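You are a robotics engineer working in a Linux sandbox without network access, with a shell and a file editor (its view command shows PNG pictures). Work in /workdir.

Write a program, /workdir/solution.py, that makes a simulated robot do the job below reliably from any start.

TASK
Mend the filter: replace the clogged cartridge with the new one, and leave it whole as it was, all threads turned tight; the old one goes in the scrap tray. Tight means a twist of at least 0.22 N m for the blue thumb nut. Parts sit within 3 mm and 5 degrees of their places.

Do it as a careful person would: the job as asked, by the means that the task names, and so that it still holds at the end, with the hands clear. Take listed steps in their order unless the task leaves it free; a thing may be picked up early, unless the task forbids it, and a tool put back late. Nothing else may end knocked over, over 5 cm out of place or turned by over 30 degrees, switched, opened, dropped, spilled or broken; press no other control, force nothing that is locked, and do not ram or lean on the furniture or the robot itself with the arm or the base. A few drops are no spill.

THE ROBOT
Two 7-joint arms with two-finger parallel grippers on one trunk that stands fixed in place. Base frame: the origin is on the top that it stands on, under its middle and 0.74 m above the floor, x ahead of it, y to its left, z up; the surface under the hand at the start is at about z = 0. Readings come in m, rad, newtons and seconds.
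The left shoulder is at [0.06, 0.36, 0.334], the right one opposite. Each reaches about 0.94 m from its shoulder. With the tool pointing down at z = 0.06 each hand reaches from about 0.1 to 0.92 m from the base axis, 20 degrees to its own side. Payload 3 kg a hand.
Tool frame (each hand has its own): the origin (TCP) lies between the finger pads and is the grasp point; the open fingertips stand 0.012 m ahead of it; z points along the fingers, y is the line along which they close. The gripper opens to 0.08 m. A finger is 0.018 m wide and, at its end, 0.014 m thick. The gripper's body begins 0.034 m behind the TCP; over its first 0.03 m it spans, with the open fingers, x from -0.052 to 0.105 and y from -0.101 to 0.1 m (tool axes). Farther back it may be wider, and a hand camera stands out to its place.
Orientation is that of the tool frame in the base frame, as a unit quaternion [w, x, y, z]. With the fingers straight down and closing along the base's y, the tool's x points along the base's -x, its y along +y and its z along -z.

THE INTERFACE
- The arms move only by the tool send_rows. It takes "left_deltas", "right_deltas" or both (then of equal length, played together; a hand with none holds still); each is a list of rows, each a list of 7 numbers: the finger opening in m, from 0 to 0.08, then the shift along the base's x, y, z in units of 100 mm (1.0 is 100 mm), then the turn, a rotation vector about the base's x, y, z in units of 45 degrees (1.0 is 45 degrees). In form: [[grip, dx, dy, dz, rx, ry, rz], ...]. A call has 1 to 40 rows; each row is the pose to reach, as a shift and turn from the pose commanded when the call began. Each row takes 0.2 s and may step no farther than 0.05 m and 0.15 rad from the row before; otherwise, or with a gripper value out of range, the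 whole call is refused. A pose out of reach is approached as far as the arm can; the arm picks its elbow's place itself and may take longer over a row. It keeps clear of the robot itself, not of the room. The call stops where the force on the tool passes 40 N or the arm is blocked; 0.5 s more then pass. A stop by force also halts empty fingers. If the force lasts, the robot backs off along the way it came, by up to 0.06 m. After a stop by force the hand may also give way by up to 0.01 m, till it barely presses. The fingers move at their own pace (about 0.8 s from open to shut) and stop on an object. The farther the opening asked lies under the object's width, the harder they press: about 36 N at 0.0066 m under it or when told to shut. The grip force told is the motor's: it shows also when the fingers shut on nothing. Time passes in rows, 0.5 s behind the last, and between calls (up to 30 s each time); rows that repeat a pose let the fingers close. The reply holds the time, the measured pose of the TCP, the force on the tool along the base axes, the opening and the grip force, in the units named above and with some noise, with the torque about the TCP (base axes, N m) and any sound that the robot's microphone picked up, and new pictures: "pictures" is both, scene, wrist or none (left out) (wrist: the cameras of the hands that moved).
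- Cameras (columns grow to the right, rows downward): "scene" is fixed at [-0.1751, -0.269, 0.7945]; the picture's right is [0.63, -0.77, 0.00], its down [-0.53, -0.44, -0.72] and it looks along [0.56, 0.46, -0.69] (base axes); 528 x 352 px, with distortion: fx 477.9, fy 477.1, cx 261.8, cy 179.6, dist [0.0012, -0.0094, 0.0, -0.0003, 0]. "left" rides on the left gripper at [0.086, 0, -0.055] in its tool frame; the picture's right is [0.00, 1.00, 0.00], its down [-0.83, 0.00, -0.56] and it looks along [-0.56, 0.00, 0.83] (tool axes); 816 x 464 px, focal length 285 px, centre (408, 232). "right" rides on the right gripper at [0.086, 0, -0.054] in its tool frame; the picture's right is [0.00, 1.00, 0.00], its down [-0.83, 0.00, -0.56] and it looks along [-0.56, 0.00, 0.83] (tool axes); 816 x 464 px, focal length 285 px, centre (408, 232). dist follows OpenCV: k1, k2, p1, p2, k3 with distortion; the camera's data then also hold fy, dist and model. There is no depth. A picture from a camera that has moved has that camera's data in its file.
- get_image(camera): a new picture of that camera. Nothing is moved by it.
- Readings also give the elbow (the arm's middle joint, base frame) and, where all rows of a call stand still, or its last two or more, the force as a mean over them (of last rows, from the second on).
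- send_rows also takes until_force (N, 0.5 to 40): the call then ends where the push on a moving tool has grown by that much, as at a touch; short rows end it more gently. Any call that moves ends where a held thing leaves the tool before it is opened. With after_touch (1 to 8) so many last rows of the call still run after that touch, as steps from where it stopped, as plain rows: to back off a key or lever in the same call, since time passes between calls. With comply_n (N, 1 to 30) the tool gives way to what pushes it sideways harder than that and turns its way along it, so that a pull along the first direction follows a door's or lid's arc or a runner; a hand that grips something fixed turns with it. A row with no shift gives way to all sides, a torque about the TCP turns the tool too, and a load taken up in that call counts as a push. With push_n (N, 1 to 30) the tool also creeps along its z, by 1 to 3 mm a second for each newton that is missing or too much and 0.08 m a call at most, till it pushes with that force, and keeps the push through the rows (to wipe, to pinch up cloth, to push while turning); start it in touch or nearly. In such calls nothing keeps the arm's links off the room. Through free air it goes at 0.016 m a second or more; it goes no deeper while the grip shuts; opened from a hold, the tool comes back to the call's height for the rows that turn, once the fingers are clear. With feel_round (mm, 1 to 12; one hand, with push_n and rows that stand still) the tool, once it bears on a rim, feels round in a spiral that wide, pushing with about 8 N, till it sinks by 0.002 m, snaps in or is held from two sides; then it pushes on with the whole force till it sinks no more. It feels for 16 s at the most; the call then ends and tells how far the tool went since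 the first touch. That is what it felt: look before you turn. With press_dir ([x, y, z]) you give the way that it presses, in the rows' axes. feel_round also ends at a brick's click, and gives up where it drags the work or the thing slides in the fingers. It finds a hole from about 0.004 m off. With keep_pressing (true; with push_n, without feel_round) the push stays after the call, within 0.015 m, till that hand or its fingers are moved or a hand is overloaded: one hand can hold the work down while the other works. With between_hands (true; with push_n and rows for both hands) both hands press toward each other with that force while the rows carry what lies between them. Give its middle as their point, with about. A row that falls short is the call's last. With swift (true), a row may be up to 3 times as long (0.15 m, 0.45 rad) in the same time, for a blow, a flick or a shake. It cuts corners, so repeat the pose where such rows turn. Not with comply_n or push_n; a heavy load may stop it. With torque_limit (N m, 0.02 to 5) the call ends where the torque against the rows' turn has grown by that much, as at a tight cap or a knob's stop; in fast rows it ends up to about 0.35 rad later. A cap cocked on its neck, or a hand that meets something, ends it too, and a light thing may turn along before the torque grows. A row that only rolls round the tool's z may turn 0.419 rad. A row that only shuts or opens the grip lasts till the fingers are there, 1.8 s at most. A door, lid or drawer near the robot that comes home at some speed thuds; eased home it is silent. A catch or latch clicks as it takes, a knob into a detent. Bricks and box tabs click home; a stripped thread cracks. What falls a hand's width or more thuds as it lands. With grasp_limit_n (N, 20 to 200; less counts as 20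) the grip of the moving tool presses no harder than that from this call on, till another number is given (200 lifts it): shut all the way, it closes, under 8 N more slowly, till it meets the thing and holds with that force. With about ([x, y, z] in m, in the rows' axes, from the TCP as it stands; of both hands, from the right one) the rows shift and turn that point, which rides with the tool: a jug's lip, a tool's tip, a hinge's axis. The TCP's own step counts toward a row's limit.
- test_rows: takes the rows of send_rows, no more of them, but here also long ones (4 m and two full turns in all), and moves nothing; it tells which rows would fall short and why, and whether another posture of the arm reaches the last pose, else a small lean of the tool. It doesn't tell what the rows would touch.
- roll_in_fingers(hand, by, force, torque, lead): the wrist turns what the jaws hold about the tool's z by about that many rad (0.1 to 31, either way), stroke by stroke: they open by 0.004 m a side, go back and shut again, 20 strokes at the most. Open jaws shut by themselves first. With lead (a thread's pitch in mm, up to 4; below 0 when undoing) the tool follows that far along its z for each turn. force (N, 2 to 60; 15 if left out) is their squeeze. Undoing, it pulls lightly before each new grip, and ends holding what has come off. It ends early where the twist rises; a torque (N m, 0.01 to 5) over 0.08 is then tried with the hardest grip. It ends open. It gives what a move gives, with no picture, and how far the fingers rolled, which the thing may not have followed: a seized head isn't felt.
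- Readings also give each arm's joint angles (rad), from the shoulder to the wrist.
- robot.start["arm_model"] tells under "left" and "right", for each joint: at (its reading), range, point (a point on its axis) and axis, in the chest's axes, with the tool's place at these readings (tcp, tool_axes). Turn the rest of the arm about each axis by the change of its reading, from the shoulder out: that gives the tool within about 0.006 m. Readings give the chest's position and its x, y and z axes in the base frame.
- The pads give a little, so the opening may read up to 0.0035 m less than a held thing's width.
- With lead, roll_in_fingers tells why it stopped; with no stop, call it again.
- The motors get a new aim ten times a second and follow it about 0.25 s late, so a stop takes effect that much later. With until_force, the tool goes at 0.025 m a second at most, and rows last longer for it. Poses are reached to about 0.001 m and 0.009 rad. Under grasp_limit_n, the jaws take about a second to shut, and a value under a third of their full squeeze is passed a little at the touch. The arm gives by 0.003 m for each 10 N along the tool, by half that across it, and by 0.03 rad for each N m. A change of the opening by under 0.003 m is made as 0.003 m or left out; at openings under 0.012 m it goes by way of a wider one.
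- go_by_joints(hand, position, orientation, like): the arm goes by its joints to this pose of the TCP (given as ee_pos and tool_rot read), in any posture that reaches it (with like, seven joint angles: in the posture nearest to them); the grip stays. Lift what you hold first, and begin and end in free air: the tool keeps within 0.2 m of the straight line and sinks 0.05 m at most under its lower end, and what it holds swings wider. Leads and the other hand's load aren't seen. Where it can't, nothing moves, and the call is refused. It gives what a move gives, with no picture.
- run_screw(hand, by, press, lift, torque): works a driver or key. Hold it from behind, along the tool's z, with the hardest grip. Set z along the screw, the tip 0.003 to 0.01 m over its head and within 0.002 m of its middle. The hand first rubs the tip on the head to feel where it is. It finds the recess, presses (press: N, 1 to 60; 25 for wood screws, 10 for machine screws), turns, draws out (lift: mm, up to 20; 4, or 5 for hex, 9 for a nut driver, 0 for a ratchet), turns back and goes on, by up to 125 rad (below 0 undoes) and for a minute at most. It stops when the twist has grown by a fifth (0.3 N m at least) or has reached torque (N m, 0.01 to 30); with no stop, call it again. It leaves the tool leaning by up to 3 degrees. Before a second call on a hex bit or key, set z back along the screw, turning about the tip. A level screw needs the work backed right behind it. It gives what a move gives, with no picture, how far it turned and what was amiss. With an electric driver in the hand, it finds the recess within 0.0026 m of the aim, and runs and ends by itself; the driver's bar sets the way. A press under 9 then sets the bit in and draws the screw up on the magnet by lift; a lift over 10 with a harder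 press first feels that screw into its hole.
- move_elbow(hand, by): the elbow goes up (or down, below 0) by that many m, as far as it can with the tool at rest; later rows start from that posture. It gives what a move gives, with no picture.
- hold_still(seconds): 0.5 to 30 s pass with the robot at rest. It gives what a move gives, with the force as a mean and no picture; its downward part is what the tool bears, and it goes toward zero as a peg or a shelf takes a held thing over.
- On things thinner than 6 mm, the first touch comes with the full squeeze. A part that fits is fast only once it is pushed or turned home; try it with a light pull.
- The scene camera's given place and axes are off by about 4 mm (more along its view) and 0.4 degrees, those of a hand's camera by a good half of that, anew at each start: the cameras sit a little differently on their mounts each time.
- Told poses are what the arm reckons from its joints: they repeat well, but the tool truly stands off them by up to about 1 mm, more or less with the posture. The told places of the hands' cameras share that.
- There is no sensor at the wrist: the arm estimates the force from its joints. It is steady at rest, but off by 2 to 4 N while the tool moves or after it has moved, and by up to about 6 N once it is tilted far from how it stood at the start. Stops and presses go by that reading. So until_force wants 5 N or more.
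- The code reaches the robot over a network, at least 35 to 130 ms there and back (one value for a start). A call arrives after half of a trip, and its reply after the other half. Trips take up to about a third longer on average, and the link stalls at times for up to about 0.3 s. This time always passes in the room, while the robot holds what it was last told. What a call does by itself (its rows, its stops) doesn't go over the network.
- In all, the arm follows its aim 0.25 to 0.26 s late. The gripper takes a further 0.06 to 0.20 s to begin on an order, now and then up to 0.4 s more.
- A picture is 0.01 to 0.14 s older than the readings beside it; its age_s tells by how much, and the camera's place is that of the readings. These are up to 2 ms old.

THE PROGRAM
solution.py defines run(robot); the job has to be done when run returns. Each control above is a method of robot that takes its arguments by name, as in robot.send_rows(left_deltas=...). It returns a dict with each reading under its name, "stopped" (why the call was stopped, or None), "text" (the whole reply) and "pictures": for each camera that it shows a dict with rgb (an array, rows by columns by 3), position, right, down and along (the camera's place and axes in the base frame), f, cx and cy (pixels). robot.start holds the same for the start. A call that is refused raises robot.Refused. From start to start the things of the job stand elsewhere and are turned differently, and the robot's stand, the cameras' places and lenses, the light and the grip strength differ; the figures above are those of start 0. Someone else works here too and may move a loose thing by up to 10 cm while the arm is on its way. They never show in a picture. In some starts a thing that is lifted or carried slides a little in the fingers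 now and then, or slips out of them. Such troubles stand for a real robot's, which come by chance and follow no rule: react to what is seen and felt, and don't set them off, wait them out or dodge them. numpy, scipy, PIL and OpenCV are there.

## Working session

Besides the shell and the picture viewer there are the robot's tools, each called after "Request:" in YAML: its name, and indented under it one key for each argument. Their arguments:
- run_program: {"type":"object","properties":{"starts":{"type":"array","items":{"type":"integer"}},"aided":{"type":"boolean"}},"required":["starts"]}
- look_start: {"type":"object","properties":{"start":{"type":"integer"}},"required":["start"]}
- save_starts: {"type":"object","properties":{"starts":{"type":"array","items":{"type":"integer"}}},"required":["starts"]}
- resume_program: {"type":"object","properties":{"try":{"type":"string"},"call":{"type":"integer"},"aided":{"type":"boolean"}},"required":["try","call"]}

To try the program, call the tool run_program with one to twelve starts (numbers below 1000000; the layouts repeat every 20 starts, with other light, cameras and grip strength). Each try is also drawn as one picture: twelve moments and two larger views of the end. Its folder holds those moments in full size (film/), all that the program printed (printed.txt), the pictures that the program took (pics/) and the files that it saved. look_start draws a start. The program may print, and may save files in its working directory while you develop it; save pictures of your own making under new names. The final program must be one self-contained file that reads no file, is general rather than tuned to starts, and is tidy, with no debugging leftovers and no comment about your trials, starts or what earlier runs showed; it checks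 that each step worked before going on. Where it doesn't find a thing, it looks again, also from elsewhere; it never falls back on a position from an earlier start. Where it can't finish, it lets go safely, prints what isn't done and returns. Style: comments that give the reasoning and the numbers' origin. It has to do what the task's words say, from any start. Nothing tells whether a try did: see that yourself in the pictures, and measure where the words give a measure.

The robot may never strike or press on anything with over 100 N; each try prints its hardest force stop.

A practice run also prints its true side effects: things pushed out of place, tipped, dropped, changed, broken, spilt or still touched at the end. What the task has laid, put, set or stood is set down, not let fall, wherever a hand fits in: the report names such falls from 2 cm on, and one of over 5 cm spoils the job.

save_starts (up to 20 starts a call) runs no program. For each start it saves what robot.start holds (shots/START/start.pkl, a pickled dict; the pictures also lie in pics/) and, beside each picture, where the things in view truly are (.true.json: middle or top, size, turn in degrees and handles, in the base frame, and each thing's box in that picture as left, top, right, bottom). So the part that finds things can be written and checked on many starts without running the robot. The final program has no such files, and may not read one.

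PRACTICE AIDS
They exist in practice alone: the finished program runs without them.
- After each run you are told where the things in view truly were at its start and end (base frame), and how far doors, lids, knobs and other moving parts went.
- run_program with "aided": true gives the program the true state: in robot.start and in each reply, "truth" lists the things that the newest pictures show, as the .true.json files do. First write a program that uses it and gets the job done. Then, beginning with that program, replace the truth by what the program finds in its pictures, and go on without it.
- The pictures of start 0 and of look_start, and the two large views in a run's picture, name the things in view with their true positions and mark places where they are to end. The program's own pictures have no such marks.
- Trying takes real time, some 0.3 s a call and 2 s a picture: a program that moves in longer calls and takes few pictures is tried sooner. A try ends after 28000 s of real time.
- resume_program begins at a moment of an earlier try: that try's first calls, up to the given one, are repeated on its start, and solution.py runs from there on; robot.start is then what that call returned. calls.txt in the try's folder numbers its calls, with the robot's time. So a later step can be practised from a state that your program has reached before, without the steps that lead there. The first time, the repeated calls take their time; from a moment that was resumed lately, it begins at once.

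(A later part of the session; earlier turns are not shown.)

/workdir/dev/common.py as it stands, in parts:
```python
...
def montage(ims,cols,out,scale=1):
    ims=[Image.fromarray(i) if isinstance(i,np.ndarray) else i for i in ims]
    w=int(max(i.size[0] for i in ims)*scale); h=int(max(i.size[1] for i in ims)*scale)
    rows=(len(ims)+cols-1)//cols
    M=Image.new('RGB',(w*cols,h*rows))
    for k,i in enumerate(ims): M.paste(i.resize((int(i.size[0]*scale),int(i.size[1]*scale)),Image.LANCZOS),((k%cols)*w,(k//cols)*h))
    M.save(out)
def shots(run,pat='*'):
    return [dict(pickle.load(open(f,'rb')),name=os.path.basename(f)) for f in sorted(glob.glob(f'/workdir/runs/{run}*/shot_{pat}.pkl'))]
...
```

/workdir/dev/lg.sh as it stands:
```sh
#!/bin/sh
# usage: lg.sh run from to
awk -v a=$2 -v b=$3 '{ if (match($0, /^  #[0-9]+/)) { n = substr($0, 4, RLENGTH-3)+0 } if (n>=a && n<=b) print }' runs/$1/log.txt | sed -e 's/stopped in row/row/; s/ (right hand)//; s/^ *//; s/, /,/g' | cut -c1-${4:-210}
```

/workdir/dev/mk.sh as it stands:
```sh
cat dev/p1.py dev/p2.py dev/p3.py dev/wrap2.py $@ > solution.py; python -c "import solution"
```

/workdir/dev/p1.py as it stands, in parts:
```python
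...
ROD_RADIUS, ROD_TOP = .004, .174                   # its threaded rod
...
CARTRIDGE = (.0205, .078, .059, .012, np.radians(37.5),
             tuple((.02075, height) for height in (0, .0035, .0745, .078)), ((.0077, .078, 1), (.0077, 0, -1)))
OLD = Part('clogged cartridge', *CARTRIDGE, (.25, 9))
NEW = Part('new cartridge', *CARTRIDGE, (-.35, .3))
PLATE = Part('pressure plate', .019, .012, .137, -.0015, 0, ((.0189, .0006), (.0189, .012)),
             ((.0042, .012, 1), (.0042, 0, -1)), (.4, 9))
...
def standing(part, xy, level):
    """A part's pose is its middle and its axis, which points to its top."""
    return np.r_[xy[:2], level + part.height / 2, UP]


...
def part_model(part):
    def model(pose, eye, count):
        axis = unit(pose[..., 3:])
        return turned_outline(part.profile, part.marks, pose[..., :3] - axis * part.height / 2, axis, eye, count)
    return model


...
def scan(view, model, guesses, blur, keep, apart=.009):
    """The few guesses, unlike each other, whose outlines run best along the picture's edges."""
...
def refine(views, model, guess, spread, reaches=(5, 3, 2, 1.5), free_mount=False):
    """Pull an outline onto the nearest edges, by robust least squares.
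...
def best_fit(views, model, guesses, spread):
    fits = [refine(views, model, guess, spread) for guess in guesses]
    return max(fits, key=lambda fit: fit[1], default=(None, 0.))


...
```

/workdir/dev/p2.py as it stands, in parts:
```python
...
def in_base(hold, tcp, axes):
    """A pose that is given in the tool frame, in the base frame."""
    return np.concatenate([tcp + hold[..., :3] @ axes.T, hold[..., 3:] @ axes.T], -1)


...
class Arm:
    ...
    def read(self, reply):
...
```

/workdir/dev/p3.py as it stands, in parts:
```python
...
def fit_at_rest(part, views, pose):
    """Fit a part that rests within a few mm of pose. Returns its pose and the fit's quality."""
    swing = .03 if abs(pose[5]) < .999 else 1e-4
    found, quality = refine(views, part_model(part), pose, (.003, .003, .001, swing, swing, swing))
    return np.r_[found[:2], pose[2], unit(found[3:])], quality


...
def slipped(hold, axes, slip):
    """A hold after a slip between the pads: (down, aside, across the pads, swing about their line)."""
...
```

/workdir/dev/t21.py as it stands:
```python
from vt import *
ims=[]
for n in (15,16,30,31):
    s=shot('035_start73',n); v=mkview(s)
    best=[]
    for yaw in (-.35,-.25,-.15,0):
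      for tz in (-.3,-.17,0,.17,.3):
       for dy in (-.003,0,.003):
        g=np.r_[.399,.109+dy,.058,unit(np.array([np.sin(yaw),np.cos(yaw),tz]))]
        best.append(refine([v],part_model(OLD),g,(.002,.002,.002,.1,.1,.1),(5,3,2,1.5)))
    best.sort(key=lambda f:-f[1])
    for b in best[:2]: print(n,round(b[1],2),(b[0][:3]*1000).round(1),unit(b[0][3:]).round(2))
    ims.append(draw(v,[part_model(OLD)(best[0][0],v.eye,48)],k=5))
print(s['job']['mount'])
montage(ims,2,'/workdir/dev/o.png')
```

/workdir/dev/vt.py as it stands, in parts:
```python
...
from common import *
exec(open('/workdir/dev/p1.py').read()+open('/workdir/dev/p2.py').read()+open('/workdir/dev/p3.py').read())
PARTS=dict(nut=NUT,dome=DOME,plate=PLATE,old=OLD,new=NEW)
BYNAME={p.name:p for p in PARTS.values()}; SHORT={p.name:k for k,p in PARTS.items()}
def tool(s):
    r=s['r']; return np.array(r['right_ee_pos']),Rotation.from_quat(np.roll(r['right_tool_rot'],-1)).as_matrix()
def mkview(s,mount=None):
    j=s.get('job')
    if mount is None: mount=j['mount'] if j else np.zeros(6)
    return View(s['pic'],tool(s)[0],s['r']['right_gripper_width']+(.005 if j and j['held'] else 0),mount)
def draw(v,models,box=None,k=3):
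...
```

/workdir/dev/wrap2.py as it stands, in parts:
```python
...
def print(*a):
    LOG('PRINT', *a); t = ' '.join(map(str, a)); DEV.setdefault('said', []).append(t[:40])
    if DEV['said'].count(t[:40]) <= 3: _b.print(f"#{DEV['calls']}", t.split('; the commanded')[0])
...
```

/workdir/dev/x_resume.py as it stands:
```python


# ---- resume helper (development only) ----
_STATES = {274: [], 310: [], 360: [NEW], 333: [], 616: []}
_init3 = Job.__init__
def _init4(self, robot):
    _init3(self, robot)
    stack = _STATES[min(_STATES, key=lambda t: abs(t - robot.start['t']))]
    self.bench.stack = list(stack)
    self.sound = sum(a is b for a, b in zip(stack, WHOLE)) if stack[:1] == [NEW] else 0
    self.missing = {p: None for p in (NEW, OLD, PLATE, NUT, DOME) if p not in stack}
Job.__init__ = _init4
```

View /workdir/dev/o.png

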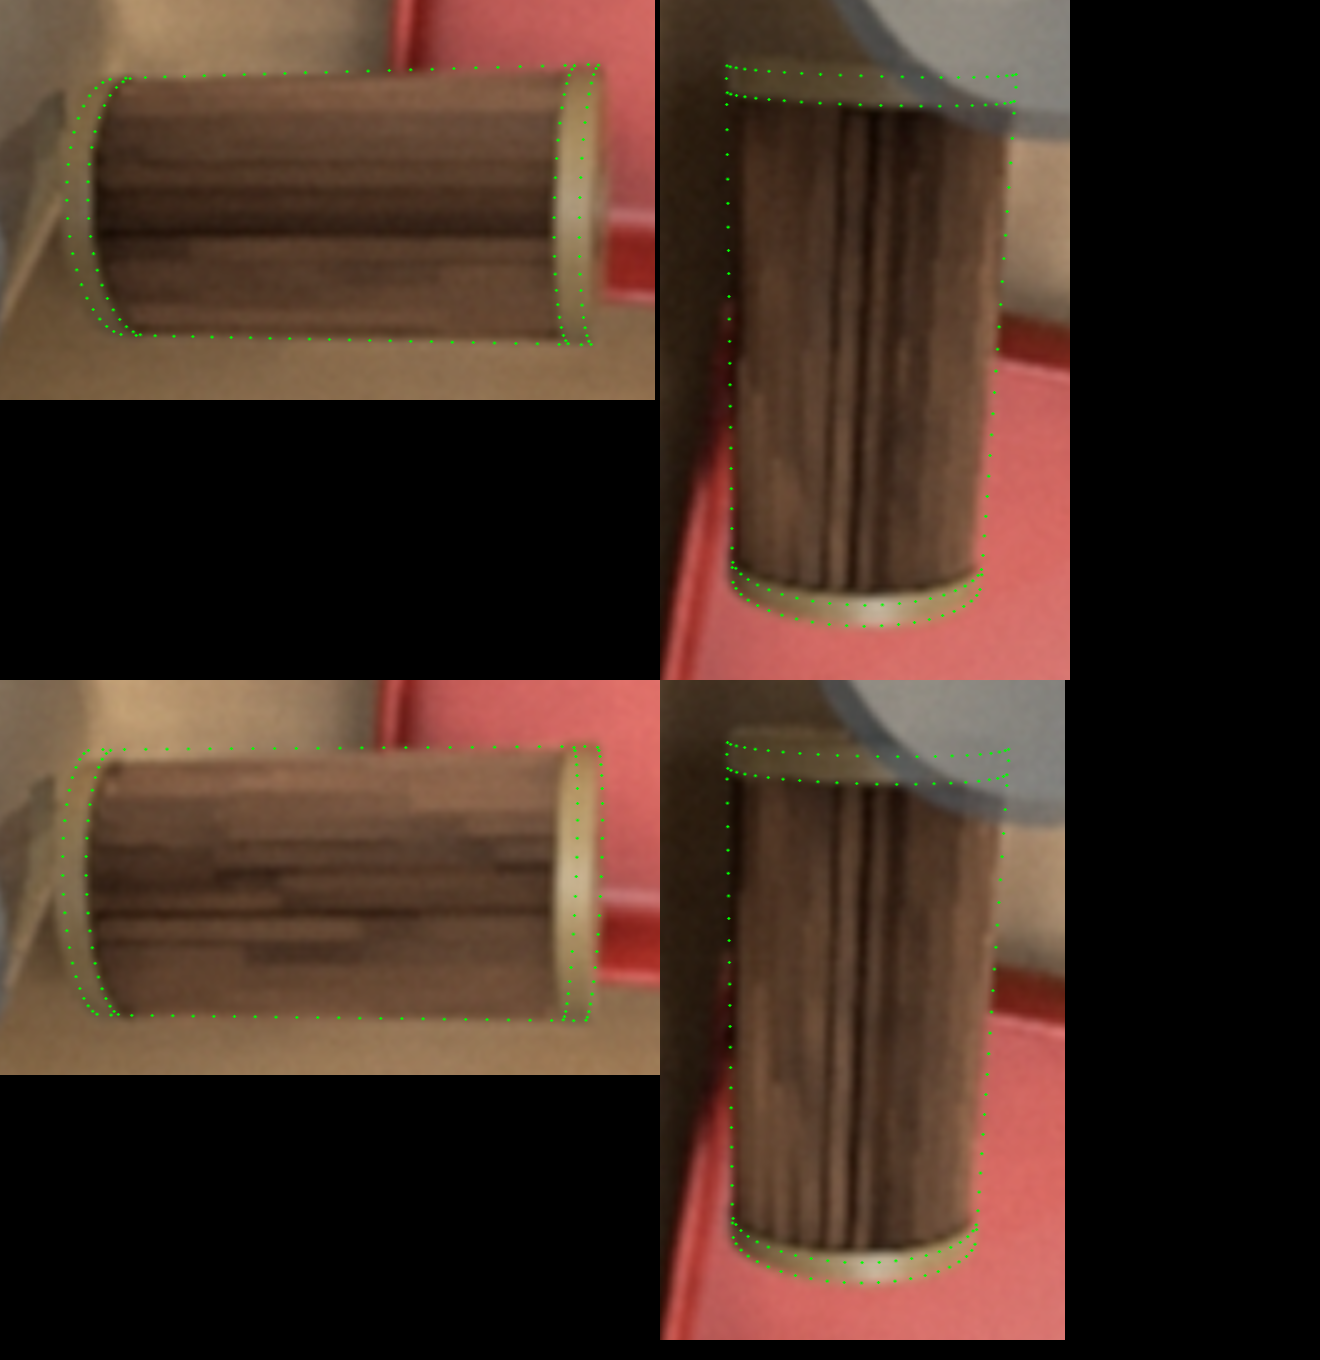

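```bash
cd /workdir/dev && cat > t22.py <<'E'
from vt import *
import re,random
random.seed(0)
cases={'stand':[], 'rod':[], 'lie':[]}
files=[f for r in ('018','019','020','021','022','023','031','032','033','034','035') for f in glob.glob(f'/workdir/runs/{r}_*/shot_*.pkl')]
random.shuffle(files)
files=[f for f in files if any(k in f for k in ('confirm','pick','look_over','inspect'))]
print(len(files))
for f in files[:1500]:
    s=pickle.load(open(f,'rb')); j=s.get('job')
    if not j or s['cam']!='right' or j['held']: continue
    for p in (OLD,NEW):
        if p.name not in j['poses']: continue
        pose=j['poses'][p.name]; tcp=tool(s)[0]
        if np.hypot(*(tcp[:2]-pose[:2]))>.04: continue
        t=s['truth'].get(SHORT[p.name])
        if t and np.linalg.norm(np.array(t['centre'])-pose[:3])>.004: continue
        if p.name in j['stack']:
            if j['stack'][-1]!=p.name: continue
            k='rod'
        else: k='stand' if abs(pose[5])>.9 else 'lie'
        if len(cases[k])<45: cases[k].append((f,p.name,pose))
print({k:len(v) for k,v in cases.items()})
pickle.dump(cases,open('/workdir/dev/cart_cases.pkl','wb'))
E
python t22.py
cat > t23.py <<'E'
from vt import *
cases=pickle.load(open('/workdir/dev/cart_cases.pkl','rb'))
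V={k:[(mkview(pickle.load(open(f,'rb'))),BYNAME[n],pose) for f,n,pose in v] for k,v in cases.items()}
def prof(r,c,rb=None,e=0):
    if rb is None: return tuple((r,h) for h in (-e,c,.078-c,.078+e))
    return ((r,-e),(r,c),(rb,c+1e-5),(rb,.078-c-1e-5),(r,.078-c),(r,.078+e))
for name,pr in [('now',prof(.02075,.0035)),('c4.5',prof(.02075,.0045)),('c5',prof(.02075,.005)),('r205 c4.5',prof(.0205,.0045)),('r205 c5',prof(.0205,.005)),('r203 c4.5',prof(.0203,.0045)),('r203 c5',prof(.0203,.005)),('r20 c5',prof(.020,.005))]:
    out=[]
    for k,vs in V.items():
        for P in (OLD,NEW):
            q=[fit_at_rest(p._replace(profile=pr),[v],pose)[1] for v,p,pose in vs if p is P]
            if q: out.append(f'{k[:3]}-{SHORT[P.name]} {np.mean(q):.3f}/{np.min(q):.2f}')
    print(name.ljust(10),*out,sep='  ')
E
python t23.py
```

```text
1572
{'stand': 45, 'rod': 45, 'lie': 19}
now         sta-old 0.701/0.66  sta-new 0.808/0.62  rod-old 0.625/0.49  rod-new 0.772/0.74  lie-old 0.496/0.42  lie-new 0.467/0.43
c4.5        sta-old 0.703/0.67  sta-new 0.798/0.64  rod-old 0.637/0.50  rod-new 0.756/0.73  lie-old 0.597/0.54  lie-new 0.642/0.59
c5          sta-old 0.702/0.67  sta-new 0.789/0.63  rod-old 0.642/0.52  rod-new 0.733/0.70  lie-old 0.595/0.48  lie-new 0.636/0.60
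r205 c4.5   sta-old 0.724/0.68  sta-new 0.805/0.66  rod-old 0.654/0.54  rod-new 0.758/0.72  lie-old 0.640/0.57  lie-new 0.734/0.70
r205 c5     sta-old 0.726/0.68  sta-new 0.797/0.66  rod-old 0.659/0.55  rod-new 0.733/0.70  lie-old 0.644/0.59  lie-new 0.714/0.69
r203 c4.5   sta-old 0.726/0.67  sta-new 0.799/0.65  rod-old 0.655/0.55  rod-new 0.752/0.70  lie-old 0.664/0.58  lie-new 0.766/0.74
r203 c5     sta-old 0.728/0.67  sta-new 0.790/0.65  rod-old 0.660/0.56  rod-new 0.727/0.68  lie-old 0.672/0.60  lie-new 0.772/0.76
r20 c5      sta-old 0.696/0.63  sta-new 0.750/0.59  rod-old 0.625/0.55  rod-new 0.690/0.60  lie-old 0.687/0.60  lie-new 0.794/0.79
```

```bash
cd /workdir/dev && cat > t24.py <<'E'
from vt import *
import random
random.seed(0)
files=[f for r in ('019','020','021','022','031','033','034') for f in glob.glob(f'/workdir/runs/{r}_*/shot_*check_hold*.pkl')]
random.shuffle(files); C=[]
for f in files:
    s=pickle.load(open(f,'rb')); j=s['job']
    if j['held'] in (OLD.name,NEW.name): C.append((mkview(s),BYNAME[j['held']],j['hold'],f))
C=C[:70]; print(len(C))
def prof(r,c,rb=None,e=0):
    if rb is None: return tuple((r,h) for h in (-e,c,.078-c,.078+e))
    return ((r,-e),(r,c),(rb,c+1e-5),(rb,.078-c-1e-5),(r,.078-c),(r,.078+e))
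for name,pr in [('now',prof(.02075,.0035)),('c4.5',prof(.02075,.0045)),('r205 c4.5',prof(.0205,.0045)),('r204 c4.5',prof(.0204,.0045)),('r203 c4.5',prof(.0203,.0045)),('r205 c4',prof(.0205,.004))]:
    out=[]
    for P in (OLD,NEW):
        R=[]
        for view,p,hold,f in C:
            if p is not P: continue
            p=p._replace(profile=pr)
            model=lambda slip,eye,count: part_model(p)(in_base(slipped(hold,view.tool,slip),view.tcp,view.tool),eye,count)
            a=refine([view],model,np.zeros(4),(.0005,.0004,.0003,.005)); b=refine([view],model,np.zeros(4),(.002,.0004,.0003,.005))
            R.append(np.r_[a[1],b[1],a[0][:3]*1000,b[0][0]*1000])
        R=np.array(R); out.append(f'{SHORT[P.name]} q {np.median(R[:,0]):.2f}/{np.percentile(R[:,0],10):.2f} {np.median(R[:,1]):.2f} slip {np.median(R[:,2:],0).round(2)} sd {R[:,2:].std(0).round(2)}')
    print(name.ljust(10),*out,sep='  ')
E
python t24.py
```

```text
48
now         old q 0.66/0.42 0.67 slip [ 0.36 -0.07 -0.01  0.56] sd [0.24 0.29 0.08 0.42]  new q 0.73/0.52 0.73 slip [ 0.08 -0.09  0.03  0.12] sd [0.31 0.2  0.16 0.43]
c4.5        old q 0.66/0.49 0.66 slip [ 0.42  0.01 -0.02  0.66] sd [0.26 0.27 0.08 0.41]  new q 0.71/0.59 0.71 slip [ 0.04 -0.05  0.01  0.05] sd [0.31 0.19 0.14 0.44]
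r205 c4.5   old q 0.67/0.58 0.68 slip [-0.18 -0.11 -0.04 -0.27] sd [0.32 0.28 0.08 0.65]  new q 0.72/0.62 0.73 slip [-0.51 -0.17  0.02 -0.76] sd [0.31 0.22 0.13 0.48]
r204 c4.5   old q 0.66/0.60 0.68 slip [-0.39 -0.18 -0.04 -0.66] sd [0.34 0.26 0.09 0.86]  new q 0.69/0.62 0.74 slip [-0.67 -0.2   0.03 -1.12] sd [0.32 0.23 0.13 0.54]
r203 c4.5   old q 0.64/0.57 0.69 slip [-0.42 -0.2  -0.03 -1.05] sd [0.35 0.25 0.12 0.98]  new q 0.66/0.58 0.74 slip [-0.84 -0.22  0.02 -1.47] sd [0.32 0.24 0.13 0.61]
r205 c4     old q 0.68/0.53 0.68 slip [-0.23 -0.16 -0.04 -0.35] sd [0.33 0.27 0.08 0.64]  new q 0.72/0.56 0.74 slip [-0.51 -0.18  0.02 -0.82] sd [0.35 0.24 0.12 0.53]
```

```bash
cd /workdir/dev && cat > t25.py <<'E'
from vt import *
files=[f for r in ('019','020','021','022','031','033','034') for f in glob.glob(f'/workdir/runs/{r}_*/shot_*inspect*.pkl')]
def prof(r,c): return tuple((r,h) for h in (0,c,.078-c,.078))
R={}
for f in files:
    s=pickle.load(open(f,'rb')); j=s['job']
    if j['stack']!=[NEW.name]: continue
    v=mkview(s)
    for name,pr in [('now',prof(.02075,.0035)),('new',prof(.0206,.0045))]:
        p=NEW._replace(profile=pr); model=part_model(p)
        guesses=np.array([standing(p,j['head'],foot) for foot in np.arange(p.seat-.002,ROD_TOP,.001)])
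        pose,q=best_fit([v],model,scan(v,model,guesses,2,3),(.0005,.0005,.003,.003,.003,1e-4))
        R.setdefault(name,[]).append(((pose[2]-.098)*1000,q))
for k,r in R.items(): r=np.array(r); print(k,len(r),r.mean(0).round(2),r.min(0).round(2),r.max(0).round(2))
E
python t25.py; cd /workdir; python - <<'E'
s=open('dev/p1.py').read()
s=s.replace("tuple((.02075, height) for height in (0, .0035, .0745, .078))","tuple((.0206, height) for height in (0, .0045, .0735, .078))")
open('dev/p1.py','w').write(s)
E
cd dev; python t21.py; git -C /workdir status 2>/dev/null | head -3
```

```text
now 22 [-0.31  0.77] [-1.37  0.73] [0.65 0.8 ]
new 22 [0.23 0.75] [-0.65  0.7 ] [1.08 0.78]
15 0.6 [400.2 108.4  55.1] [-0.22  0.96  0.16]
15 0.6 [400.1 108.4  55.3] [-0.22  0.96  0.16]
16 0.5 [398.5 108.4  57.6] [-0.25  0.96  0.16]
16 0.49 [398.8 109.9  55.8] [-0.22  0.95  0.2 ]
30 0.57 [400.  108.7  55.6] [-0.23  0.96  0.16]
30 0.55 [399.6 108.6  55.8] [-0.22  0.96  0.17]
31 0.53 [398.5 110.1  55.5] [-0.23  0.95  0.2 ]
31 0.53 [398.4 109.9  55.7] [-0.24  0.95  0.2 ]
[ 9.70051212e-04  3.16636090e-04 -4.32132134e-03 -3.16958705e-03
  5.83190746e-05 -7.16128721e-04]
```

```bash
cd /workdir && sh dev/mk.sh dev/x_resume.py
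```

```text
(no output)
```

Request:
resume_program:
  try: "021_start73"
  call: 325
  aided: true

```text
start 73: the program ran to its end; ended at 1110 s after 276 calls; force stops 0; side effects: none; picture: runs/036_start73/film.png
truly, at the start (base frame, m): filter head middle [0.334, -0.111, 0.092], turned -103.0 degrees; new cartridge middle [0.472, -0.257, 0.048], turned 12.0 degrees; pressure plate middle [0.334, -0.111, 0.143], turned -103.0 degrees; filter dome middle [0.334, -0.111, 0.108], turned -103.0 degrees; blue thumb nut middle [0.334, -0.111, 0.164], turned -103.0 degrees; clogged cartridge middle [0.334, -0.111, 0.098], turned -103.0 degrees; scrap tray top [0.351, 0.177, 0.013], turned 94.0 degrees; filter leaflet middle [0.64, -0.267, 0.133], turned -91.0 degrees; scrap tray middle [0.351, 0.177, 0.024], turned -86.0 degrees; filter board middle [0.367, -0.048, 0.005], turned -86.0 degrees
truly, at the end (base frame, m): filter head middle [0.334, -0.112, 0.092], turned -103.0 degrees; new cartridge middle [0.334, -0.111, 0.098], turned 12.0 degrees; pressure plate middle [0.334, -0.112, 0.143], turned -104.0 degrees; filter dome middle [0.334, -0.112, 0.107], turned -102.0 degrees; blue thumb nut middle [0.334, -0.112, 0.164], turned -89.0 degrees; clogged cartridge middle [0.362, 0.185, 0.052], turned -132.0 degrees; scrap tray top [0.351, 0.175, 0.013], turned 94.0 degrees; scrap tray middle [0.351, 0.175, 0.024], turned -86.0 degrees; folded orange t-shirt middle [0.351, 0.64, 0.031], turned -89.0 degrees; folded orange t-shirt middle [0.361, 0.644, 0.01], turned -91.0 degrees; filter board middle [0.367, -0.048, 0.005], turned -86.0 degrees; orange t-shirt middle [0.104, 0.684, 0.036], its own corners (two of the hem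, then the upper outer ends) [[0.025, 0.68, 0.005], [0.097, 0.688, 0.005], [0.153, 0.586, 0.005], [0.049, 0.761, 0.005]], the middle of its top edge [0.188, 0.661, 0.009], 20% lying open; peg tin middle [0.606, 0.75, 0.028], turned 90.0 degrees; white wash basket middle [0.101, 0.675, 0.04], turned -90.0 degrees; teal peg middle [0.607, 0.655, 0.008], turned -96.0 degrees; black peg middle [0.607, 0.59, 0.008], turned -82.0 degrees
#267 The thumb nut is tight, at about 0.49 N m.
#276 The filter is mended, and the clogged cartridge is in the tray.
t=1110 real=576 calls=276
```

Request:
resume_program:
  try: "021_start60"
  call: 161
  aided: true

```text
start 60: the program ran to its end; ended at 607 s after 191 calls; force stops 0; side effects: none; picture: runs/037_start60/film.png
truly, at the start (base frame, m): filter head middle [0.294, 0.206, 0.092], turned -81.0 degrees; new cartridge middle [0.319, -0.058, 0.048], turned 34.0 degrees; pressure plate middle [0.294, 0.206, 0.143], turned -81.0 degrees; filter dome middle [0.294, 0.206, 0.108], turned -81.0 degrees; blue thumb nut middle [0.294, 0.206, 0.164], turned -81.0 degrees; clogged cartridge middle [0.294, 0.206, 0.098], turned -81.0 degrees; scrap tray top [0.321, 0.455, 0.013], turned 90.0 degrees; filter leaflet middle [0.59, 0.04, 0.133], turned -90.0 degrees; scrap tray middle [0.321, 0.455, 0.024], turned -90.0 degrees
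truly, at the end (base frame, m): filter head middle [0.294, 0.206, 0.092], turned -81.0 degrees; new cartridge middle [0.295, 0.207, 0.098], turned 79.0 degrees; pressure plate middle [0.225, -0.033, 0.015], turned -96.0 degrees; filter dome middle [0.369, 0.05, 0.058], turned -81.0 degrees; blue thumb nut middle [0.224, 0.075, 0.017], turned -77.0 degrees; clogged cartridge middle [0.32, 0.433, 0.052], turned 1.0 degrees; scrap tray top [0.321, 0.456, 0.013], turned 90.0 degrees; filter board middle [0.321, 0.23, 0.005], turned -90.0 degrees; folded orange t-shirt middle [0.301, 0.89, 0.031], turned -89.0 degrees; scrap tray middle [0.321, 0.456, 0.024], turned -90.0 degrees; folded orange t-shirt middle [0.311, 0.894, 0.01], turned -91.0 degrees; filter leaflet middle [0.59, 0.04, 0.133], turned -90.0 degrees; black peg middle [0.557, 0.84, 0.008], turned -82.0 degrees; teal peg middle [0.557, 0.905, 0.008], turned -96.0 degrees
#30 Looking from where the hand got to: the arm fell short.
#45 Looking from where the hand got to: the arm fell short.
#48 Looking from where the hand got to: the arm fell short.
#115 Setback: the arm fell short.
#189 The pressure plate cannot be gripped.
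#191 Not done: fitting the pressure plate, fitting the dome, fitting the thumb nut
t=607 real=606 calls=191
```

```bash
cd /workdir && cat dev/x_drop.py; grep -l "leant\|CRASH" runs/03[4-7]*/log.txt
```

```text
# ---- recovery practice (development only): the harness itself lets go of a carried part now and then ----
_S = dict(left=None, part=None, drops=0, rng=None)
_send = Arm.send
def _send2(self, shifts, turns, **options):
    j = DEV['job']
    if _S['rng'] is None: _S['rng'] = np.random.default_rng(int(self.robot.start['pictures']['right']['rgb'].sum()))
    rng = _S['rng']
    if self.side != 'right' or not j.hand.part:
        if self.side == 'right': _S['part'] = None
        return _send(self, shifts, turns, **options)
    if _S['part'] is not j.hand.part:
        _S['part'] = j.hand.part
        _S['left'] = int(rng.integers(8, 40)) if rng.random() < .35 and _S['drops'] < 3 else None
    if _S['left'] is None: return _send(self, shifts, turns, **options)
    if _S['left'] >= len(shifts) or 'push_n' in options:
        _S['left'] -= len(shifts); _S['left'] = max(_S['left'], 0)
        return _send(self, shifts, turns, **options)
    k = _S['left']; _S['left'] = None; _S['drops'] += 1
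    n = min(len(shifts), k + 3)
    rows = np.column_stack([np.where(np.arange(n) >= k, min(.08, 2 * j.hand.part.radius + .012), 0), np.divide(shifts[:n], .1), np.divide(turns[:n], np.pi / 4)])
    self.robot.send_rows(right_deltas=rows.tolist(), pictures='none')
    self.robot.hold_still(seconds=1.)
    self.read(self.robot.send_rows(right_deltas=[[0] * 7], pictures='none'))
    self.aim, self.aim_axes = self.tcp, self.axes
    t = DEV['truth'].get(_SHORT[{'dome': 'filter dome', 'thumb nut': 'blue thumb nut'}.get(j.hand.part.name, j.hand.part.name)], {})
    _b.print(f"#{DEV['calls']} DROP {j.hand.part.name} from {self.tcp.round(2).tolist()} -> {t.get('centre')} tilt {t.get('tilt')}")
    LOG('PRINT DROP', j.hand.part.name)
    if self.is_empty(): raise Setback('x')
    raise Setback('regripped')
Arm.send = _send2
```

```bash
cd /workdir && sh dev/lg.sh 037_start60 26 50 260 | grep -v "fit \|best " ; echo ....; sh dev/lg.sh 037_start60 108 191 260 | grep -v "fit \|best \|shot" | tail -60
```

```text
#26 t=329/360 r go<travel<look_at<confirm p=[349.2,299.4,209.6] F=[0.8,-1.6,0.0] Tz=0.13 w=0.08 q4=1.43 q7=-0.05 q3=-0.1 ey=-0.12
#27 shot 12 look_at<confirm<search<find_missing
#28 t=331/362 r go<travel<look_at<lookouts p=[321.8,130.1,319.3] F=[-0.3,-0.5,0.9] Tz=0.17 w=0.08 q4=2.06 q7=0.79 q3=-0.3 ey=-0.28
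#29 shot 13 look_at<lookouts<search<find_missing
#30 t=337/366 r go<travel<look_at<confirm p=[245.5,323.4,217.3] F=[0.5,-0.3,1.2] Tz=0.11 w=0.08 q4=1.46 q7=0.42 q3=0.9 ey=-0.15 right hand out of reach,approached as far as the arm can: row 9 (row 9: the arm would meet the other arm; short by 0.017 m and 0.07 
PRINT Looking from where the hand got to: the arm fell short.
#31 shot 14 look_at<confirm<search<find_missing
#32 t=338/367 r tuck_elbow<travel<look_at<confirm p=[245.6,323.3,217.3] F=[0.4,-0.5,1.0] Tz=0.12 w=0.08 q4=1.46 q7=0.42 q3=0.9 ey=-0.15 right hand out of reach,approached as far as the arm can: row 1
#33 t=340/368 r go<travel<look_at<confirm p=[240.5,336.6,209.6] F=[-0.4,-1.5,1.3] Tz=0.19 w=0.08 q4=1.36 q7=0.49 q3=1.3 ey=-0.14
#34 shot 15 look_at<confirm<search<find_missing
#35 t=341/369 r tuck_elbow<travel<look_at<confirm p=[240.5,336.6,209.7] F=[-0.4,-1.5,1.3] Tz=0.2 w=0.08 q4=1.37 q7=0.49 q3=1.3 ey=-0.14 right hand out of reach,approached as far as the arm can: row 1
#36 t=342/370 r go<travel<look_at<confirm p=[236.1,338.1,210.1] F=[-1.9,0.5,1.0] Tz=0.17 w=0.08 q4=1.36 q7=0.52 q3=1.5 ey=-0.14
#37 shot 16 look_at<confirm<search<find_missing
#38 t=343/371 r tuck_elbow<travel<look_at<confirm p=[236.1,338.1,210.3] F=[-1.9,0.5,1.0] Tz=0.21 w=0.08 q4=1.36 q7=0.52 q3=1.5 ey=-0.14 right hand out of reach,approached as far as the arm can: row 1
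#39 t=344/372 r go<travel<look_at<confirm p=[236.1,338.1,210.3] F=[-1.9,0.5,1.0] Tz=0.23 w=0.08 q4=1.36 q7=0.52 q3=1.5 ey=-0.14
#40 shot 17 look_at<confirm<search<find_missing
#41 t=346/373 r tuck_elbow<travel<look_at<lookouts p=[236.1,338.1,210.3] F=[-1.9,0.5,1.0] Tz=0.21 w=0.08 q4=1.36 q7=0.52 q3=1.5 ey=-0.14 right hand out of reach,approached as far as the arm can: row 1
#42 t=348/374 r go<travel<look_at<lookouts p=[315.8,313.3,320.1] F=[-1.2,-1.5,2.0] Tz=0.04 w=0.08 q4=1.21 q7=1.26 q3=1.5 ey=-0.16
#43 shot 18 look_at<lookouts<search<find_missing
#44 t=352/378 r tuck_elbow<travel<look_at<confirm p=[315.3,313.3,320.2] F=[-0.3,0.2,1.2] Tz=0.15 w=0.08 q4=1.28 q7=0.93 q3=0.5 ey=-0.15 right hand out of reach,approached as far as the arm can: row 1
#45 t=355/380 r go<travel<look_at<confirm p=[234.5,338.2,217.1] F=[1.3,-2.1,0.3] Tz=0.05 w=0.08 q4=1.35 q7=0.55 q3=1.4 ey=-0.14 right hand out of reach,approached as far as the arm can: row 8 (row 8: the arm would meet the other arm; short by 0.009 m and 0.052
PRINT Looking from where the hand got to: the arm fell short.
#46 shot 19 look_at<confirm<search<find_missing
#47 t=356/381 r tuck_elbow<travel<look_at<confirm p=[234.6,338.0,216.9] F=[1.3,-2.0,0.4] Tz=0.04 w=0.08 q4=1.36 q7=0.55 q3=1.4 ey=-0.14 right hand out of reach,approached as far as the arm can: row 1
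#48 t=357/382 r go<travel<look_at<confirm p=[234.6,338.0,216.9] F=[1.4,-2.0,0.3] Tz=0.05 w=0.08 q4=1.36 q7=0.55 q3=1.4 ey=-0.14 right hand out of reach,approached as far as the arm can: row 1 (row 1: the arm would meet the other arm; short by 0.009 m and 0.052
PRINT Looking from where the hand got to: the arm fell short.
#49 shot 20 look_at<confirm<search<find_missing
#50 t=358/383 r tuck_elbow<travel<look_at<confirm p=[234.6,338.0,216.9] F=[1.3,-2.0,0.3] Tz=0.07 w=0.08 q4=1.36 q7=0.55 q3=1.4 ey=-0.14 right hand out of reach,approached as far as the arm can: row 1
....
#116 t=476/490 r go<travel<set_down<take_stock p=[369.8,326.4,253.6] F=[-2.6,-3.0,0.8] Tz=-0.05 w=0.0397 q4=1.47 q7=-1.77 q3=0.6 ey=-0.18 || old=[0.369,0.327,0.228] tilt 180 yaw 31.0
#118 t=478/493 r tuck_elbow<travel<set_down<take_stock p=[369.4,326.8,253.9] F=[-1.7,-2.6,0.6] Tz=-0.08 w=0.0397 q4=1.45 q7=-1.83 q3=0.4 ey=-0.17 right hand out of reach,approached as far as the arm can: row 1
#119 t=479/494 r go<travel<set_down<take_stock p=[369.5,326.7,253.5] F=[-1.7,-2.6,0.5] Tz=-0.1 w=0.0397 q4=1.45 q7=-1.83 q3=0.4 ey=-0.17
#120 t=486/501 r touch_down<set_down<take_stock p=[369.5,326.7,86.0] F=[-2.7,-2.2,3.4] Tz=0.15 w=0.0397 q4=1.39 q7=-2.02 q3=0.4 ey=-0.13 || old=[0.369,0.327,0.06] tilt 180 yaw 31.0
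#121 t=489/505 r touch_down<set_down<take_stock p=[369.3,327.3,73.7] F=[-2.5,-2.9,1.6] Tz=0.03 w=0.0397 q4=1.37 q7=-2.02 q3=0.4 ey=-0.13 row 10: the force on the tool changed by as much as was asked || old=[0.369,0.327,0.048] tilt 180 yaw 31.0
#122 t=490/506 r jaws<let_go<set_down<take_stock p=[369.6,326.3,73.7] F=[-1.9,-1.4,1.4] Tz=0.07 w=0.0525 q4=1.38 q7=-2.03 q3=0.4 ey=-0.13
#123 t=492/507 r go<rise<rise_clear<travel p=[368.8,326.5,250.0] F=[-0.3,-2.0,0.5] Tz=-0.04 w=0.0525 q4=1.46 q7=-1.82 q3=0.4 ey=-0.17
#124 t=493/507 r tuck_elbow<travel<look_at<look_over p=[369.4,326.6,249.9] F=[-0.6,-2.1,1.1] Tz=-0.01 w=0.0525 q4=1.46 q7=-1.83 q3=0.4 ey=-0.17 right hand out of reach,approached as far as the arm can: row 1
#125 t=496/509 r go<travel<look_at<look_over p=[315.2,205.3,250.7] F=[-0.5,0.5,-0.6] Tz=0.1 w=0.0797 q4=1.89 q7=-1.19 q3=0.1 ey=-0.21
#126 t=500/511 r go<travel<look_at<look_over p=[314.3,205.4,249.9] F=[-1.8,-1.1,2.3] Tz=0.07 w=0.0797 q4=1.89 q7=1.10 q3=-0.2 ey=-0.20
#127 t=502/511 r go<travel<look_at<look_over p=[355.5,296.2,249.7] F=[-0.8,-1.9,0.4] Tz=0.18 w=0.0797 q4=1.40 q7=1.09 q3=-0.1 ey=-0.13
#129 t=504/513 r go<travel<look_at<take_stock p=[294.1,206.9,259.6] F=[1.8,-0.5,0.8] Tz=0.11 w=0.0797 q4=1.91 q7=1.14 q3=-0.1 ey=-0.21
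#131 t=507/515 r go<travel<look_at<take_stock p=[278.6,325.7,259.7] F=[-0.2,-1.7,0.7] Tz=0.18 w=0.0797 q4=1.38 q7=0.00 q3=0.0 ey=-0.12
#133 t=510/517 r go<travel<look_at<look_over p=[319.2,-57.1,209.8] F=[0.5,0.5,0.9] Tz=0.14 w=0.0797 q4=2.70 q7=0.91 q3=-0.2 ey=-0.37
#135 t=515/521 r go<travel<look_at<look_over p=[244.4,315.7,209.6] F=[-1.0,-1.8,0.5] Tz=0.11 w=0.0797 q4=1.51 q7=0.41 q3=0.9 ey=-0.15 right hand out of reach,approached as far as the arm can: row 12 (row 12: the arm would meet the other arm; short by 0.022 m a
PRINT Looking from where the hand got to: the arm fell short.
#137 t=516/522 r tuck_elbow<travel<look_at<look_over p=[243.8,315.0,209.8] F=[-0.3,-1.1,0.5] Tz=0.08 w=0.0797 q4=1.52 q7=0.41 q3=0.9 ey=-0.15 right hand out of reach,approached as far as the arm can: row 1
#138 t=519/524 r go<travel<look_at<look_over p=[223.8,75.5,210.3] F=[-1.2,1.0,1.0] Tz=0.13 w=0.0797 q4=2.48 q7=1.06 q3=1.2 ey=-0.28
#140 t=521/525 r go<travel<look_at<look_over p=[368.8,49.8,210.3] F=[-0.3,-0.1,1.2] Tz=0.09 w=0.0797 q4=2.33 q7=1.05 q3=1.0 ey=-0.30
#142 t=524/527 r go<travel<look_at<look_over p=[355.4,295.6,210.2] F=[-1.2,-0.7,0.3] Tz=0.03 w=0.0797 q4=1.41 q7=1.45 q3=0.8 ey=-0.16
#144 t=526/529 r tuck_elbow<travel<look_at<scrap p=[355.4,295.9,210.3] F=[-0.2,0.4,-0.1] Tz=0.09 w=0.0797 q4=1.44 q7=1.23 q3=0.2 ey=-0.13 right hand out of reach,approached as far as the arm can: row 1
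#145 t=529/530 r go<travel<look_at<scrap p=[278.9,325.3,260.2] F=[0.0,0.2,1.4] Tz=0.03 w=0.0797 q4=1.38 q7=0.15 q3=0.4 ey=-0.14
#147 t=533/533 r go<travel<look_at<pick p=[354.8,296.0,210.6] F=[-2.4,0.0,2.1] Tz=0.1 w=0.0797 q4=1.44 q7=1.63 q3=0.1 ey=-0.13
#149 t=535/535 r go<travel<pick<scrap p=[370.1,327.5,204.5] F=[-1.9,-3.8,1.0] Tz=-0.02 w=0.0797 q4=1.24 q7=1.36 q3=0.4 ey=-0.14
#150 t=536/535 r jaws<pick<scrap p=[370.1,327.5,204.5] F=[-1.9,-3.7,1.1] Tz=-0.01 w=0.0627 q4=1.24 q7=1.36 q3=0.4 ey=-0.14
#151 t=540/537 r go<lower<pick<scrap p=[369.3,327.2,125.7] F=[0.2,-1.6,2.3] Tz=0.22 w=0.0627 q4=1.24 q7=1.30 q3=0.4 ey=-0.13
#153 t=542/539 r go<lower<pick<scrap p=[369.6,326.9,86.4] F=[0.3,-0.8,3.3] Tz=0.2 w=0.0627 q4=1.22 q7=1.27 q3=0.4 ey=-0.12
#155 t=544/541 r jaws<grip<pick<scrap p=[369.7,326.8,86.5] F=[0.1,-0.9,3.3] Tz=0.21 w=0.0403 q4=1.22 q7=1.27 q3=0.4 ey=-0.12
#156 t=545/543 r go<rise<pick<scrap p=[369.8,327.1,96.3] F=[0.0,-2.3,-0.7] Tz=-0.19 w=0.0403 q4=1.23 q7=1.28 q3=0.4 ey=-0.12 || old=[0.369,0.328,0.058] tilt 180 yaw 31.0
#157 t=547/545 r go<rise<rise_clear<pick p=[369.8,327.0,266.7] F=[-1.0,-1.2,0.9] Tz=0.01 w=0.0403 q4=1.20 q7=1.42 q3=0.4 ey=-0.15 || old=[0.369,0.327,0.228] tilt 180 yaw 31.0
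#158 t=549/547 r go<travel<set_down<scrap p=[319.8,431.4,266.4] F=[-1.1,-2.1,2.0] Tz=-0.04 w=0.04 q4=1.15 q7=1.94 q3=0.3 ey=-0.10 || old=[0.319,0.432,0.228] tilt 180 yaw 1.0
#160 t=550/549 r go<travel<set_down<scrap p=[320.9,431.8,267.3] F=[-2.5,-1.8,1.3] Tz=-0.12 w=0.04 q4=1.14 q7=1.94 q3=0.3 ey=-0.10
#161 t=558/556 r touch_down<set_down<scrap p=[320.3,432.0,103.0] F=[-0.1,-2.6,1.4] Tz=0.29 w=0.0403 q4=1.11 q7=1.80 q3=0.3 ey=-0.08 || old=[0.32,0.433,0.064] tilt 180 yaw 2.0
#162 t=560/559 r touch_down<set_down<scrap p=[320.8,431.7,90.4] F=[-0.5,-2.4,2.4] Tz=0.12 w=0.0403 q4=1.10 q7=1.79 q3=0.3 ey=-0.08 row 9: the force on the tool changed by as much as was asked || old=[0.32,0.433,0.052] tilt 180 yaw 2.0
#163 t=561/561 r jaws<let_go<set_down<scrap p=[320.7,431.7,90.2] F=[-0.4,-2.3,1.6] Tz=0.13 w=0.0531 q4=1.10 q7=1.79 q3=0.3 ey=-0.08
#164 t=563/562 r go<rise<rise_clear<travel p=[320.2,431.0,204.3] F=[-0.6,-2.1,0.0] Tz=0.14 w=0.0531 q4=1.17 q7=1.88 q3=0.3 ey=-0.10
#165 t=565/563 r go<travel<look_at<look_over p=[270.0,276.6,208.9] F=[-2.6,-2.7,-0.1] Tz=0.12 w=0.08 q4=1.79 q7=2.07 q3=-0.2 ey=-0.15 right hand out of reach,approached as far as the arm can: row 6 (row 6: the arm would meet the other arm; short by 0.02 m and 
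PRINT Looking from where the hand got to: the arm fell short.
#167 t=568/565 r go<travel<look_at<pick p=[319.1,-58.5,209.7] F=[-1.2,0.0,1.7] Tz=0.15 w=0.08 q4=2.70 q7=1.70 q3=-0.4 ey=-0.38
#169 t=570/567 r go<travel<pick<put_on p=[319.5,-57.5,204.0] F=[-2.4,-2.7,0.4] Tz=0.06 w=0.08 q4=2.65 q7=0.96 q3=-0.9 ey=-0.38
#170 t=571/568 r jaws<pick<put_on p=[319.5,-57.5,203.9] F=[-2.4,-2.7,0.3] Tz=0.08 w=0.063 q4=2.65 q7=0.96 q3=-0.9 ey=-0.38
#171 t=575/570 r go<lower<pick<put_on p=[319.1,-57.9,126.3] F=[0.1,-1.2,3.3] Tz=0.29 w=0.063 q4=2.61 q7=0.60 q3=-0.9 ey=-0.27
#173 t=578/573 r go<lower<pick<put_on p=[319.4,-58.3,85.9] F=[-0.1,-1.1,2.7] Tz=0.24 w=0.063 q4=2.57 q7=0.45 q3=-0.8 ey=-0.22
#175 t=579/576 r jaws<grip<pick<put_on p=[319.1,-58.0,85.9] F=[-0.2,-1.0,2.8] Tz=0.24 w=0.0394 q4=2.57 q7=0.45 q3=-0.8 ey=-0.22
#176 t=581/578 r go<rise<pick<put_on p=[318.9,-57.6,96.1] F=[0.4,-2.5,-1.3] Tz=-0.11 w=0.0394 q4=2.58 q7=0.48 q3=-0.8 ey=-0.23 || new=[0.319,-0.058,0.058] tilt 0 yaw 34.0
#177 t=583/581 r go<rise<rise_clear<pick p=[319.1,-58.1,266.3] F=[-1.7,-1.1,-0.6] Tz=-0.05 w=0.0394 q4=2.63 q7=1.18 q3=-0.8 ey=-0.44 || new=[0.319,-0.058,0.229] tilt 0 yaw 34.0
#178 t=584/582 r tuck_elbow<travel<thread_on<put_on p=[319.1,-57.7,266.3] F=[-2.1,-1.4,0.2] Tz=0.01 w=0.0394 q4=2.62 q7=1.12 q3=-0.6 ey=-0.42 right hand out of reach,approached as far as the arm can: row 1
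#179 t=587/586 r go<travel<thread_on<put_on p=[293.0,206.6,265.4] F=[-1.1,-3.2,3.1] Tz=-0.02 w=0.0394 q4=1.60 q7=0.74 q3=-0.5 ey=-0.15 || new=[0.293,0.207,0.227] tilt 0 yaw 79.0
#181 t=588/588 r go<thread_on<put_on p=[294.0,206.7,262.2] F=[-1.6,-2.9,3.0] Tz=-0.02 w=0.0394 q4=1.60 q7=0.74 q3=-0.5 ey=-0.15 || new=[0.294,0.207,0.224] tilt 0 yaw 79.0
#182 t=592/592 r go<lower<lower_exactly<thread_on p=[293.9,206.4,171.5] F=[0.0,-2.7,2.3] Tz=0.15 w=0.0394 q4=1.65 q7=0.64 q3=-0.4 ey=-0.12 || new=[0.294,0.207,0.133] tilt 0 yaw 79.0
#183 t=594/593 r go<lower_exactly<thread_on<put_on p=[294.6,206.8,167.7] F=[-0.4,-2.9,2.5] Tz=0.09 w=0.0394 q4=1.65 q7=0.64 q3=-0.4 ey=-0.12 || new=[0.295,0.207,0.13] tilt 1 yaw 79.0
#184 t=595/595 r go<lower_exactly<thread_on<put_on p=[295.1,205.9,163.9] F=[-1.2,-2.3,3.1] Tz=0.1 w=0.0394 q4=1.66 q7=0.63 q3=-0.4 ey=-0.12 || new=[0.295,0.206,0.126] tilt 1 yaw 79.0
#185 t=600/601 r sink<thread_on<put_on p=[294.5,206.2,136.2] F=[-1.5,-1.7,4.8] Tz=0.16 w=0.0394 q4=1.66 q7=0.61 q3=-0.4 ey=-0.11 row 22: the force on the tool changed by as much as was asked || new=[0.295,0.207,0.098] tilt 1 yaw 79.0
#186 t=601/602 r jaws<let_go<put_on p=[294.5,206.2,136.0] F=[-1.4,-1.7,4.1] Tz=0.14 w=0.0534 q4=1.66 q7=0.61 q3=-0.4 ey=-0.11
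#187 t=602/603 r go<rise<rise_clear<travel p=[294.5,205.6,204.0] F=[-0.3,-0.9,0.7] Tz=-0.19 w=0.0534 q4=1.65 q7=0.68 q3=-0.4 ey=-0.14
#188 t=604/604 r go<travel<look_at<inspect p=[295.4,206.2,214.7] F=[-1.5,-0.2,-0.1] Tz=-0.05 w=0.08 q4=1.95 q7=0.99 q3=-0.6 ey=-0.17
PRINT The pressure plate cannot be gripped.
#190 t=605/605 l go<rise<leave p=[359.8,679.7,320.1] F=[-2.8,-0.8,-2.1] Tz=0.04 w=0.08 q4=2.44 q7=-0.71 q3=-0.4 ey=0.37
#191 t=607/606 r go<rise<leave p=[295.7,205.7,299.8] F=[-0.7,-1.2,-0.9] Tz=0.12 w=0.08 q4=1.87 q7=1.05 q3=-0.6 ey=-0.20
PRINT Not done: fitting the pressure plate,fitting the dome,fitting the thumb nut
```

```bash
cd /workdir && sh dev/lg.sh 037_start60 10 66 200 | grep "fit confirm\|fit_at_rest\|shot" | head -60;  sh dev/lg.sh 037_start60 133 137 200; cat > dev/t20.py <<'E'
from vt import *
import sys
ims=[]
for s in shots('037_start60'):
    if s['call'] in (136,):
        j=s['job']; print(j['poses'], s['name'])
        v=mkview(s); ims.append(draw(v,[part_model(PLATE)(j['poses'][PLATE.name],v.eye,48)],box=(0,0,816,464),k=2))
montage(ims,1,'/workdir/dev/o.png',.8)
E
cd dev; python t20.py
```

```text
#11 shot 4 look_at<calibrate<survey
#13 shot 5 look_at<calibrate<survey
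#15 shot 6 look_at<calibrate<survey
#17 shot 7 look_at<lookouts<search<find_missing
#19 shot 8 look_at<confirm<search<find_missing
#21 shot 9 look_at<confirm<search<find_missing
fit confirm<search<find_missing q=0.72 x=[319.3,-57.1,48.6] [-0.003,-0.004,1.0] d=[-0.6,2.6,2.1]
fit fit_at_rest<confirm<search q=0.71 x=[319.2,-57.2,48.6] [-0.0,-0.0,1.0] d=[-0.1,-0.1,0.6]
#23 shot 10 look_at<lookouts<search<find_missing
#25 shot 11 look_at<confirm<search<find_missing
#27 shot 12 look_at<confirm<search<find_missing
fit confirm<search<find_missing q=0.55 x=[371.1,350.2,27.5] [-0.178,0.984,0.007] d=[-0.4,-0.6,-1.5]
fit fit_at_rest<confirm<search q=0.54 x=[370.6,349.5,29.1] [-0.18,0.984,0.003] d=[-0.4,-0.7,-0.4]
#29 shot 13 look_at<lookouts<search<find_missing
#31 shot 14 look_at<confirm<search<find_missing
#34 shot 15 look_at<confirm<search<find_missing
fit confirm<search<find_missing q=0.41 x=[260.5,419.4,29.3] [0.988,0.006,0.128] d=[-1.4,-3.8,-1.8]
fit fit_at_rest<confirm<search q=0.25 x=[258.1,418.7,31.9] [1.0,0.01,0.009] d=[-2.4,-0.8,-0.1]
#37 shot 16 look_at<confirm<search<find_missing
#40 shot 17 look_at<confirm<search<find_missing
fit confirm<search<find_missing q=0.18 x=[256.0,441.9,32.7] [0.979,0.14,0.016] d=[-5.2,1.1,0.6]
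fit fit_at_rest<confirm<search q=0.18 x=[255.7,442.8,32.1] [0.989,0.15,0.0] d=[-0.3,0.9,0.1]
#43 shot 18 look_at<lookouts<search<find_missing
#46 shot 19 look_at<confirm<search<find_missing
#49 shot 20 look_at<confirm<search<find_missing
fit confirm<search<find_missing q=0.42 x=[259.4,472.0,32.5] [0.972,-0.0,0.178] d=[-1.4,1.0,0.5]
fit fit_at_rest<confirm<search q=0.23 x=[256.5,471.7,31.9] [1.0,0.009,0.013] d=[-2.9,-0.3,-0.1]
#52 shot 21 look_at<confirm<search<find_missing
#55 shot 22 look_at<confirm<search<find_missing
fit confirm<search<find_missing q=0.45 x=[259.5,453.8,31.3] [0.975,0.007,0.176] d=[-1.6,-1.3,-0.6]
fit fit_at_rest<confirm<search q=0.26 x=[256.2,453.9,31.9] [1.0,0.01,0.006] d=[-3.4,0.1,-0.1]
#58 shot 23 look_at<confirm<search<find_missing
#61 shot 24 look_at<confirm<search<find_missing
fit confirm<search<find_missing q=0.48 x=[260.0,416.8,31.1] [0.98,0.0,0.158] d=[-1.0,-1.3,-0.4]
fit fit_at_rest<confirm<search q=0.29 x=[257.2,417.1,32.0] [1.0,0.008,0.011] d=[-2.8,0.3,-0.0]
#64 shot 25 look_at<lookouts<search<find_missing
#133 t=510/517 r go<travel<look_at<look_over p=[319.2,-57.1,209.8] F=[0.5,0.5,0.9] Tz=0.14 w=0.0797 q4=2.70 q7=0.91 q3=-0.2 ey=-0.37
#134 shot 45 look_at<look_over<take_stock
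fit fit_at_rest<track<look_over q=0.78 x=[319.7,-57.7,48.1] [-0.0,-0.0,1.0] d=[0.5,-0.5,0.1]
#135 t=515/521 r go<travel<look_at<look_over p=[244.4,315.7,209.6] F=[-1.0,-1.8,0.5] Tz=0.11 w=0.0797 q4=1.51 q7=0.41 q3=0.9 ey=-0.15 right hand out of reach,approached as far as the arm can: row 12 (
PRINT Looking from where the hand got to: the arm fell short.
#136 shot 46 look_at<look_over<take_stock
fit fit_at_rest<track<look_over q=0.47 x=[260.4,418.5,31.2] [0.986,0.004,0.165] d=[0.5,1.7,0.1]
#137 t=516/522 r tuck_elbow<travel<look_at<look_over p=[243.8,315.0,209.8] F=[-0.3,-1.1,0.5] Tz=0.08 w=0.0797 q4=1.52 q7=0.41 q3=0.9 ey=-0.15 right hand out of reach,approached as far as the arm can: 
{'new cartridge': array([ 3.19731623e-01, -5.77125123e-02,  4.80000000e-02, -9.42886665e-07,
       -1.75679925e-06,  1.00000000e+00]), 'pressure plate': array([2.59950136e-01, 4.16827238e-01, 3.10695223e-02, 9.87228205e-01,
       4.12242315e-04, 1.59311960e-01]), 'thumb nut': array([ 2.24206130e-01,  7.56723730e-02,  1.70000000e-02, -1.59163237e-07,
       -4.48297329e-07,  1.00000000e+00]), 'dome': array([ 3.69117805e-01,  5.08164472e-02,  5.75000000e-02,  5.92258950e-08,
       -2.25559012e-06,  1.00000000e+00]), 'clogged cartridge': array([ 3.69874732e-01,  3.27922794e-01,  4.80000000e-02, -7.08277186e-07,
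        5.69388236e-07,  1.00000000e+00])} shot_046_look_at-look_over-take_stock.pkl
```

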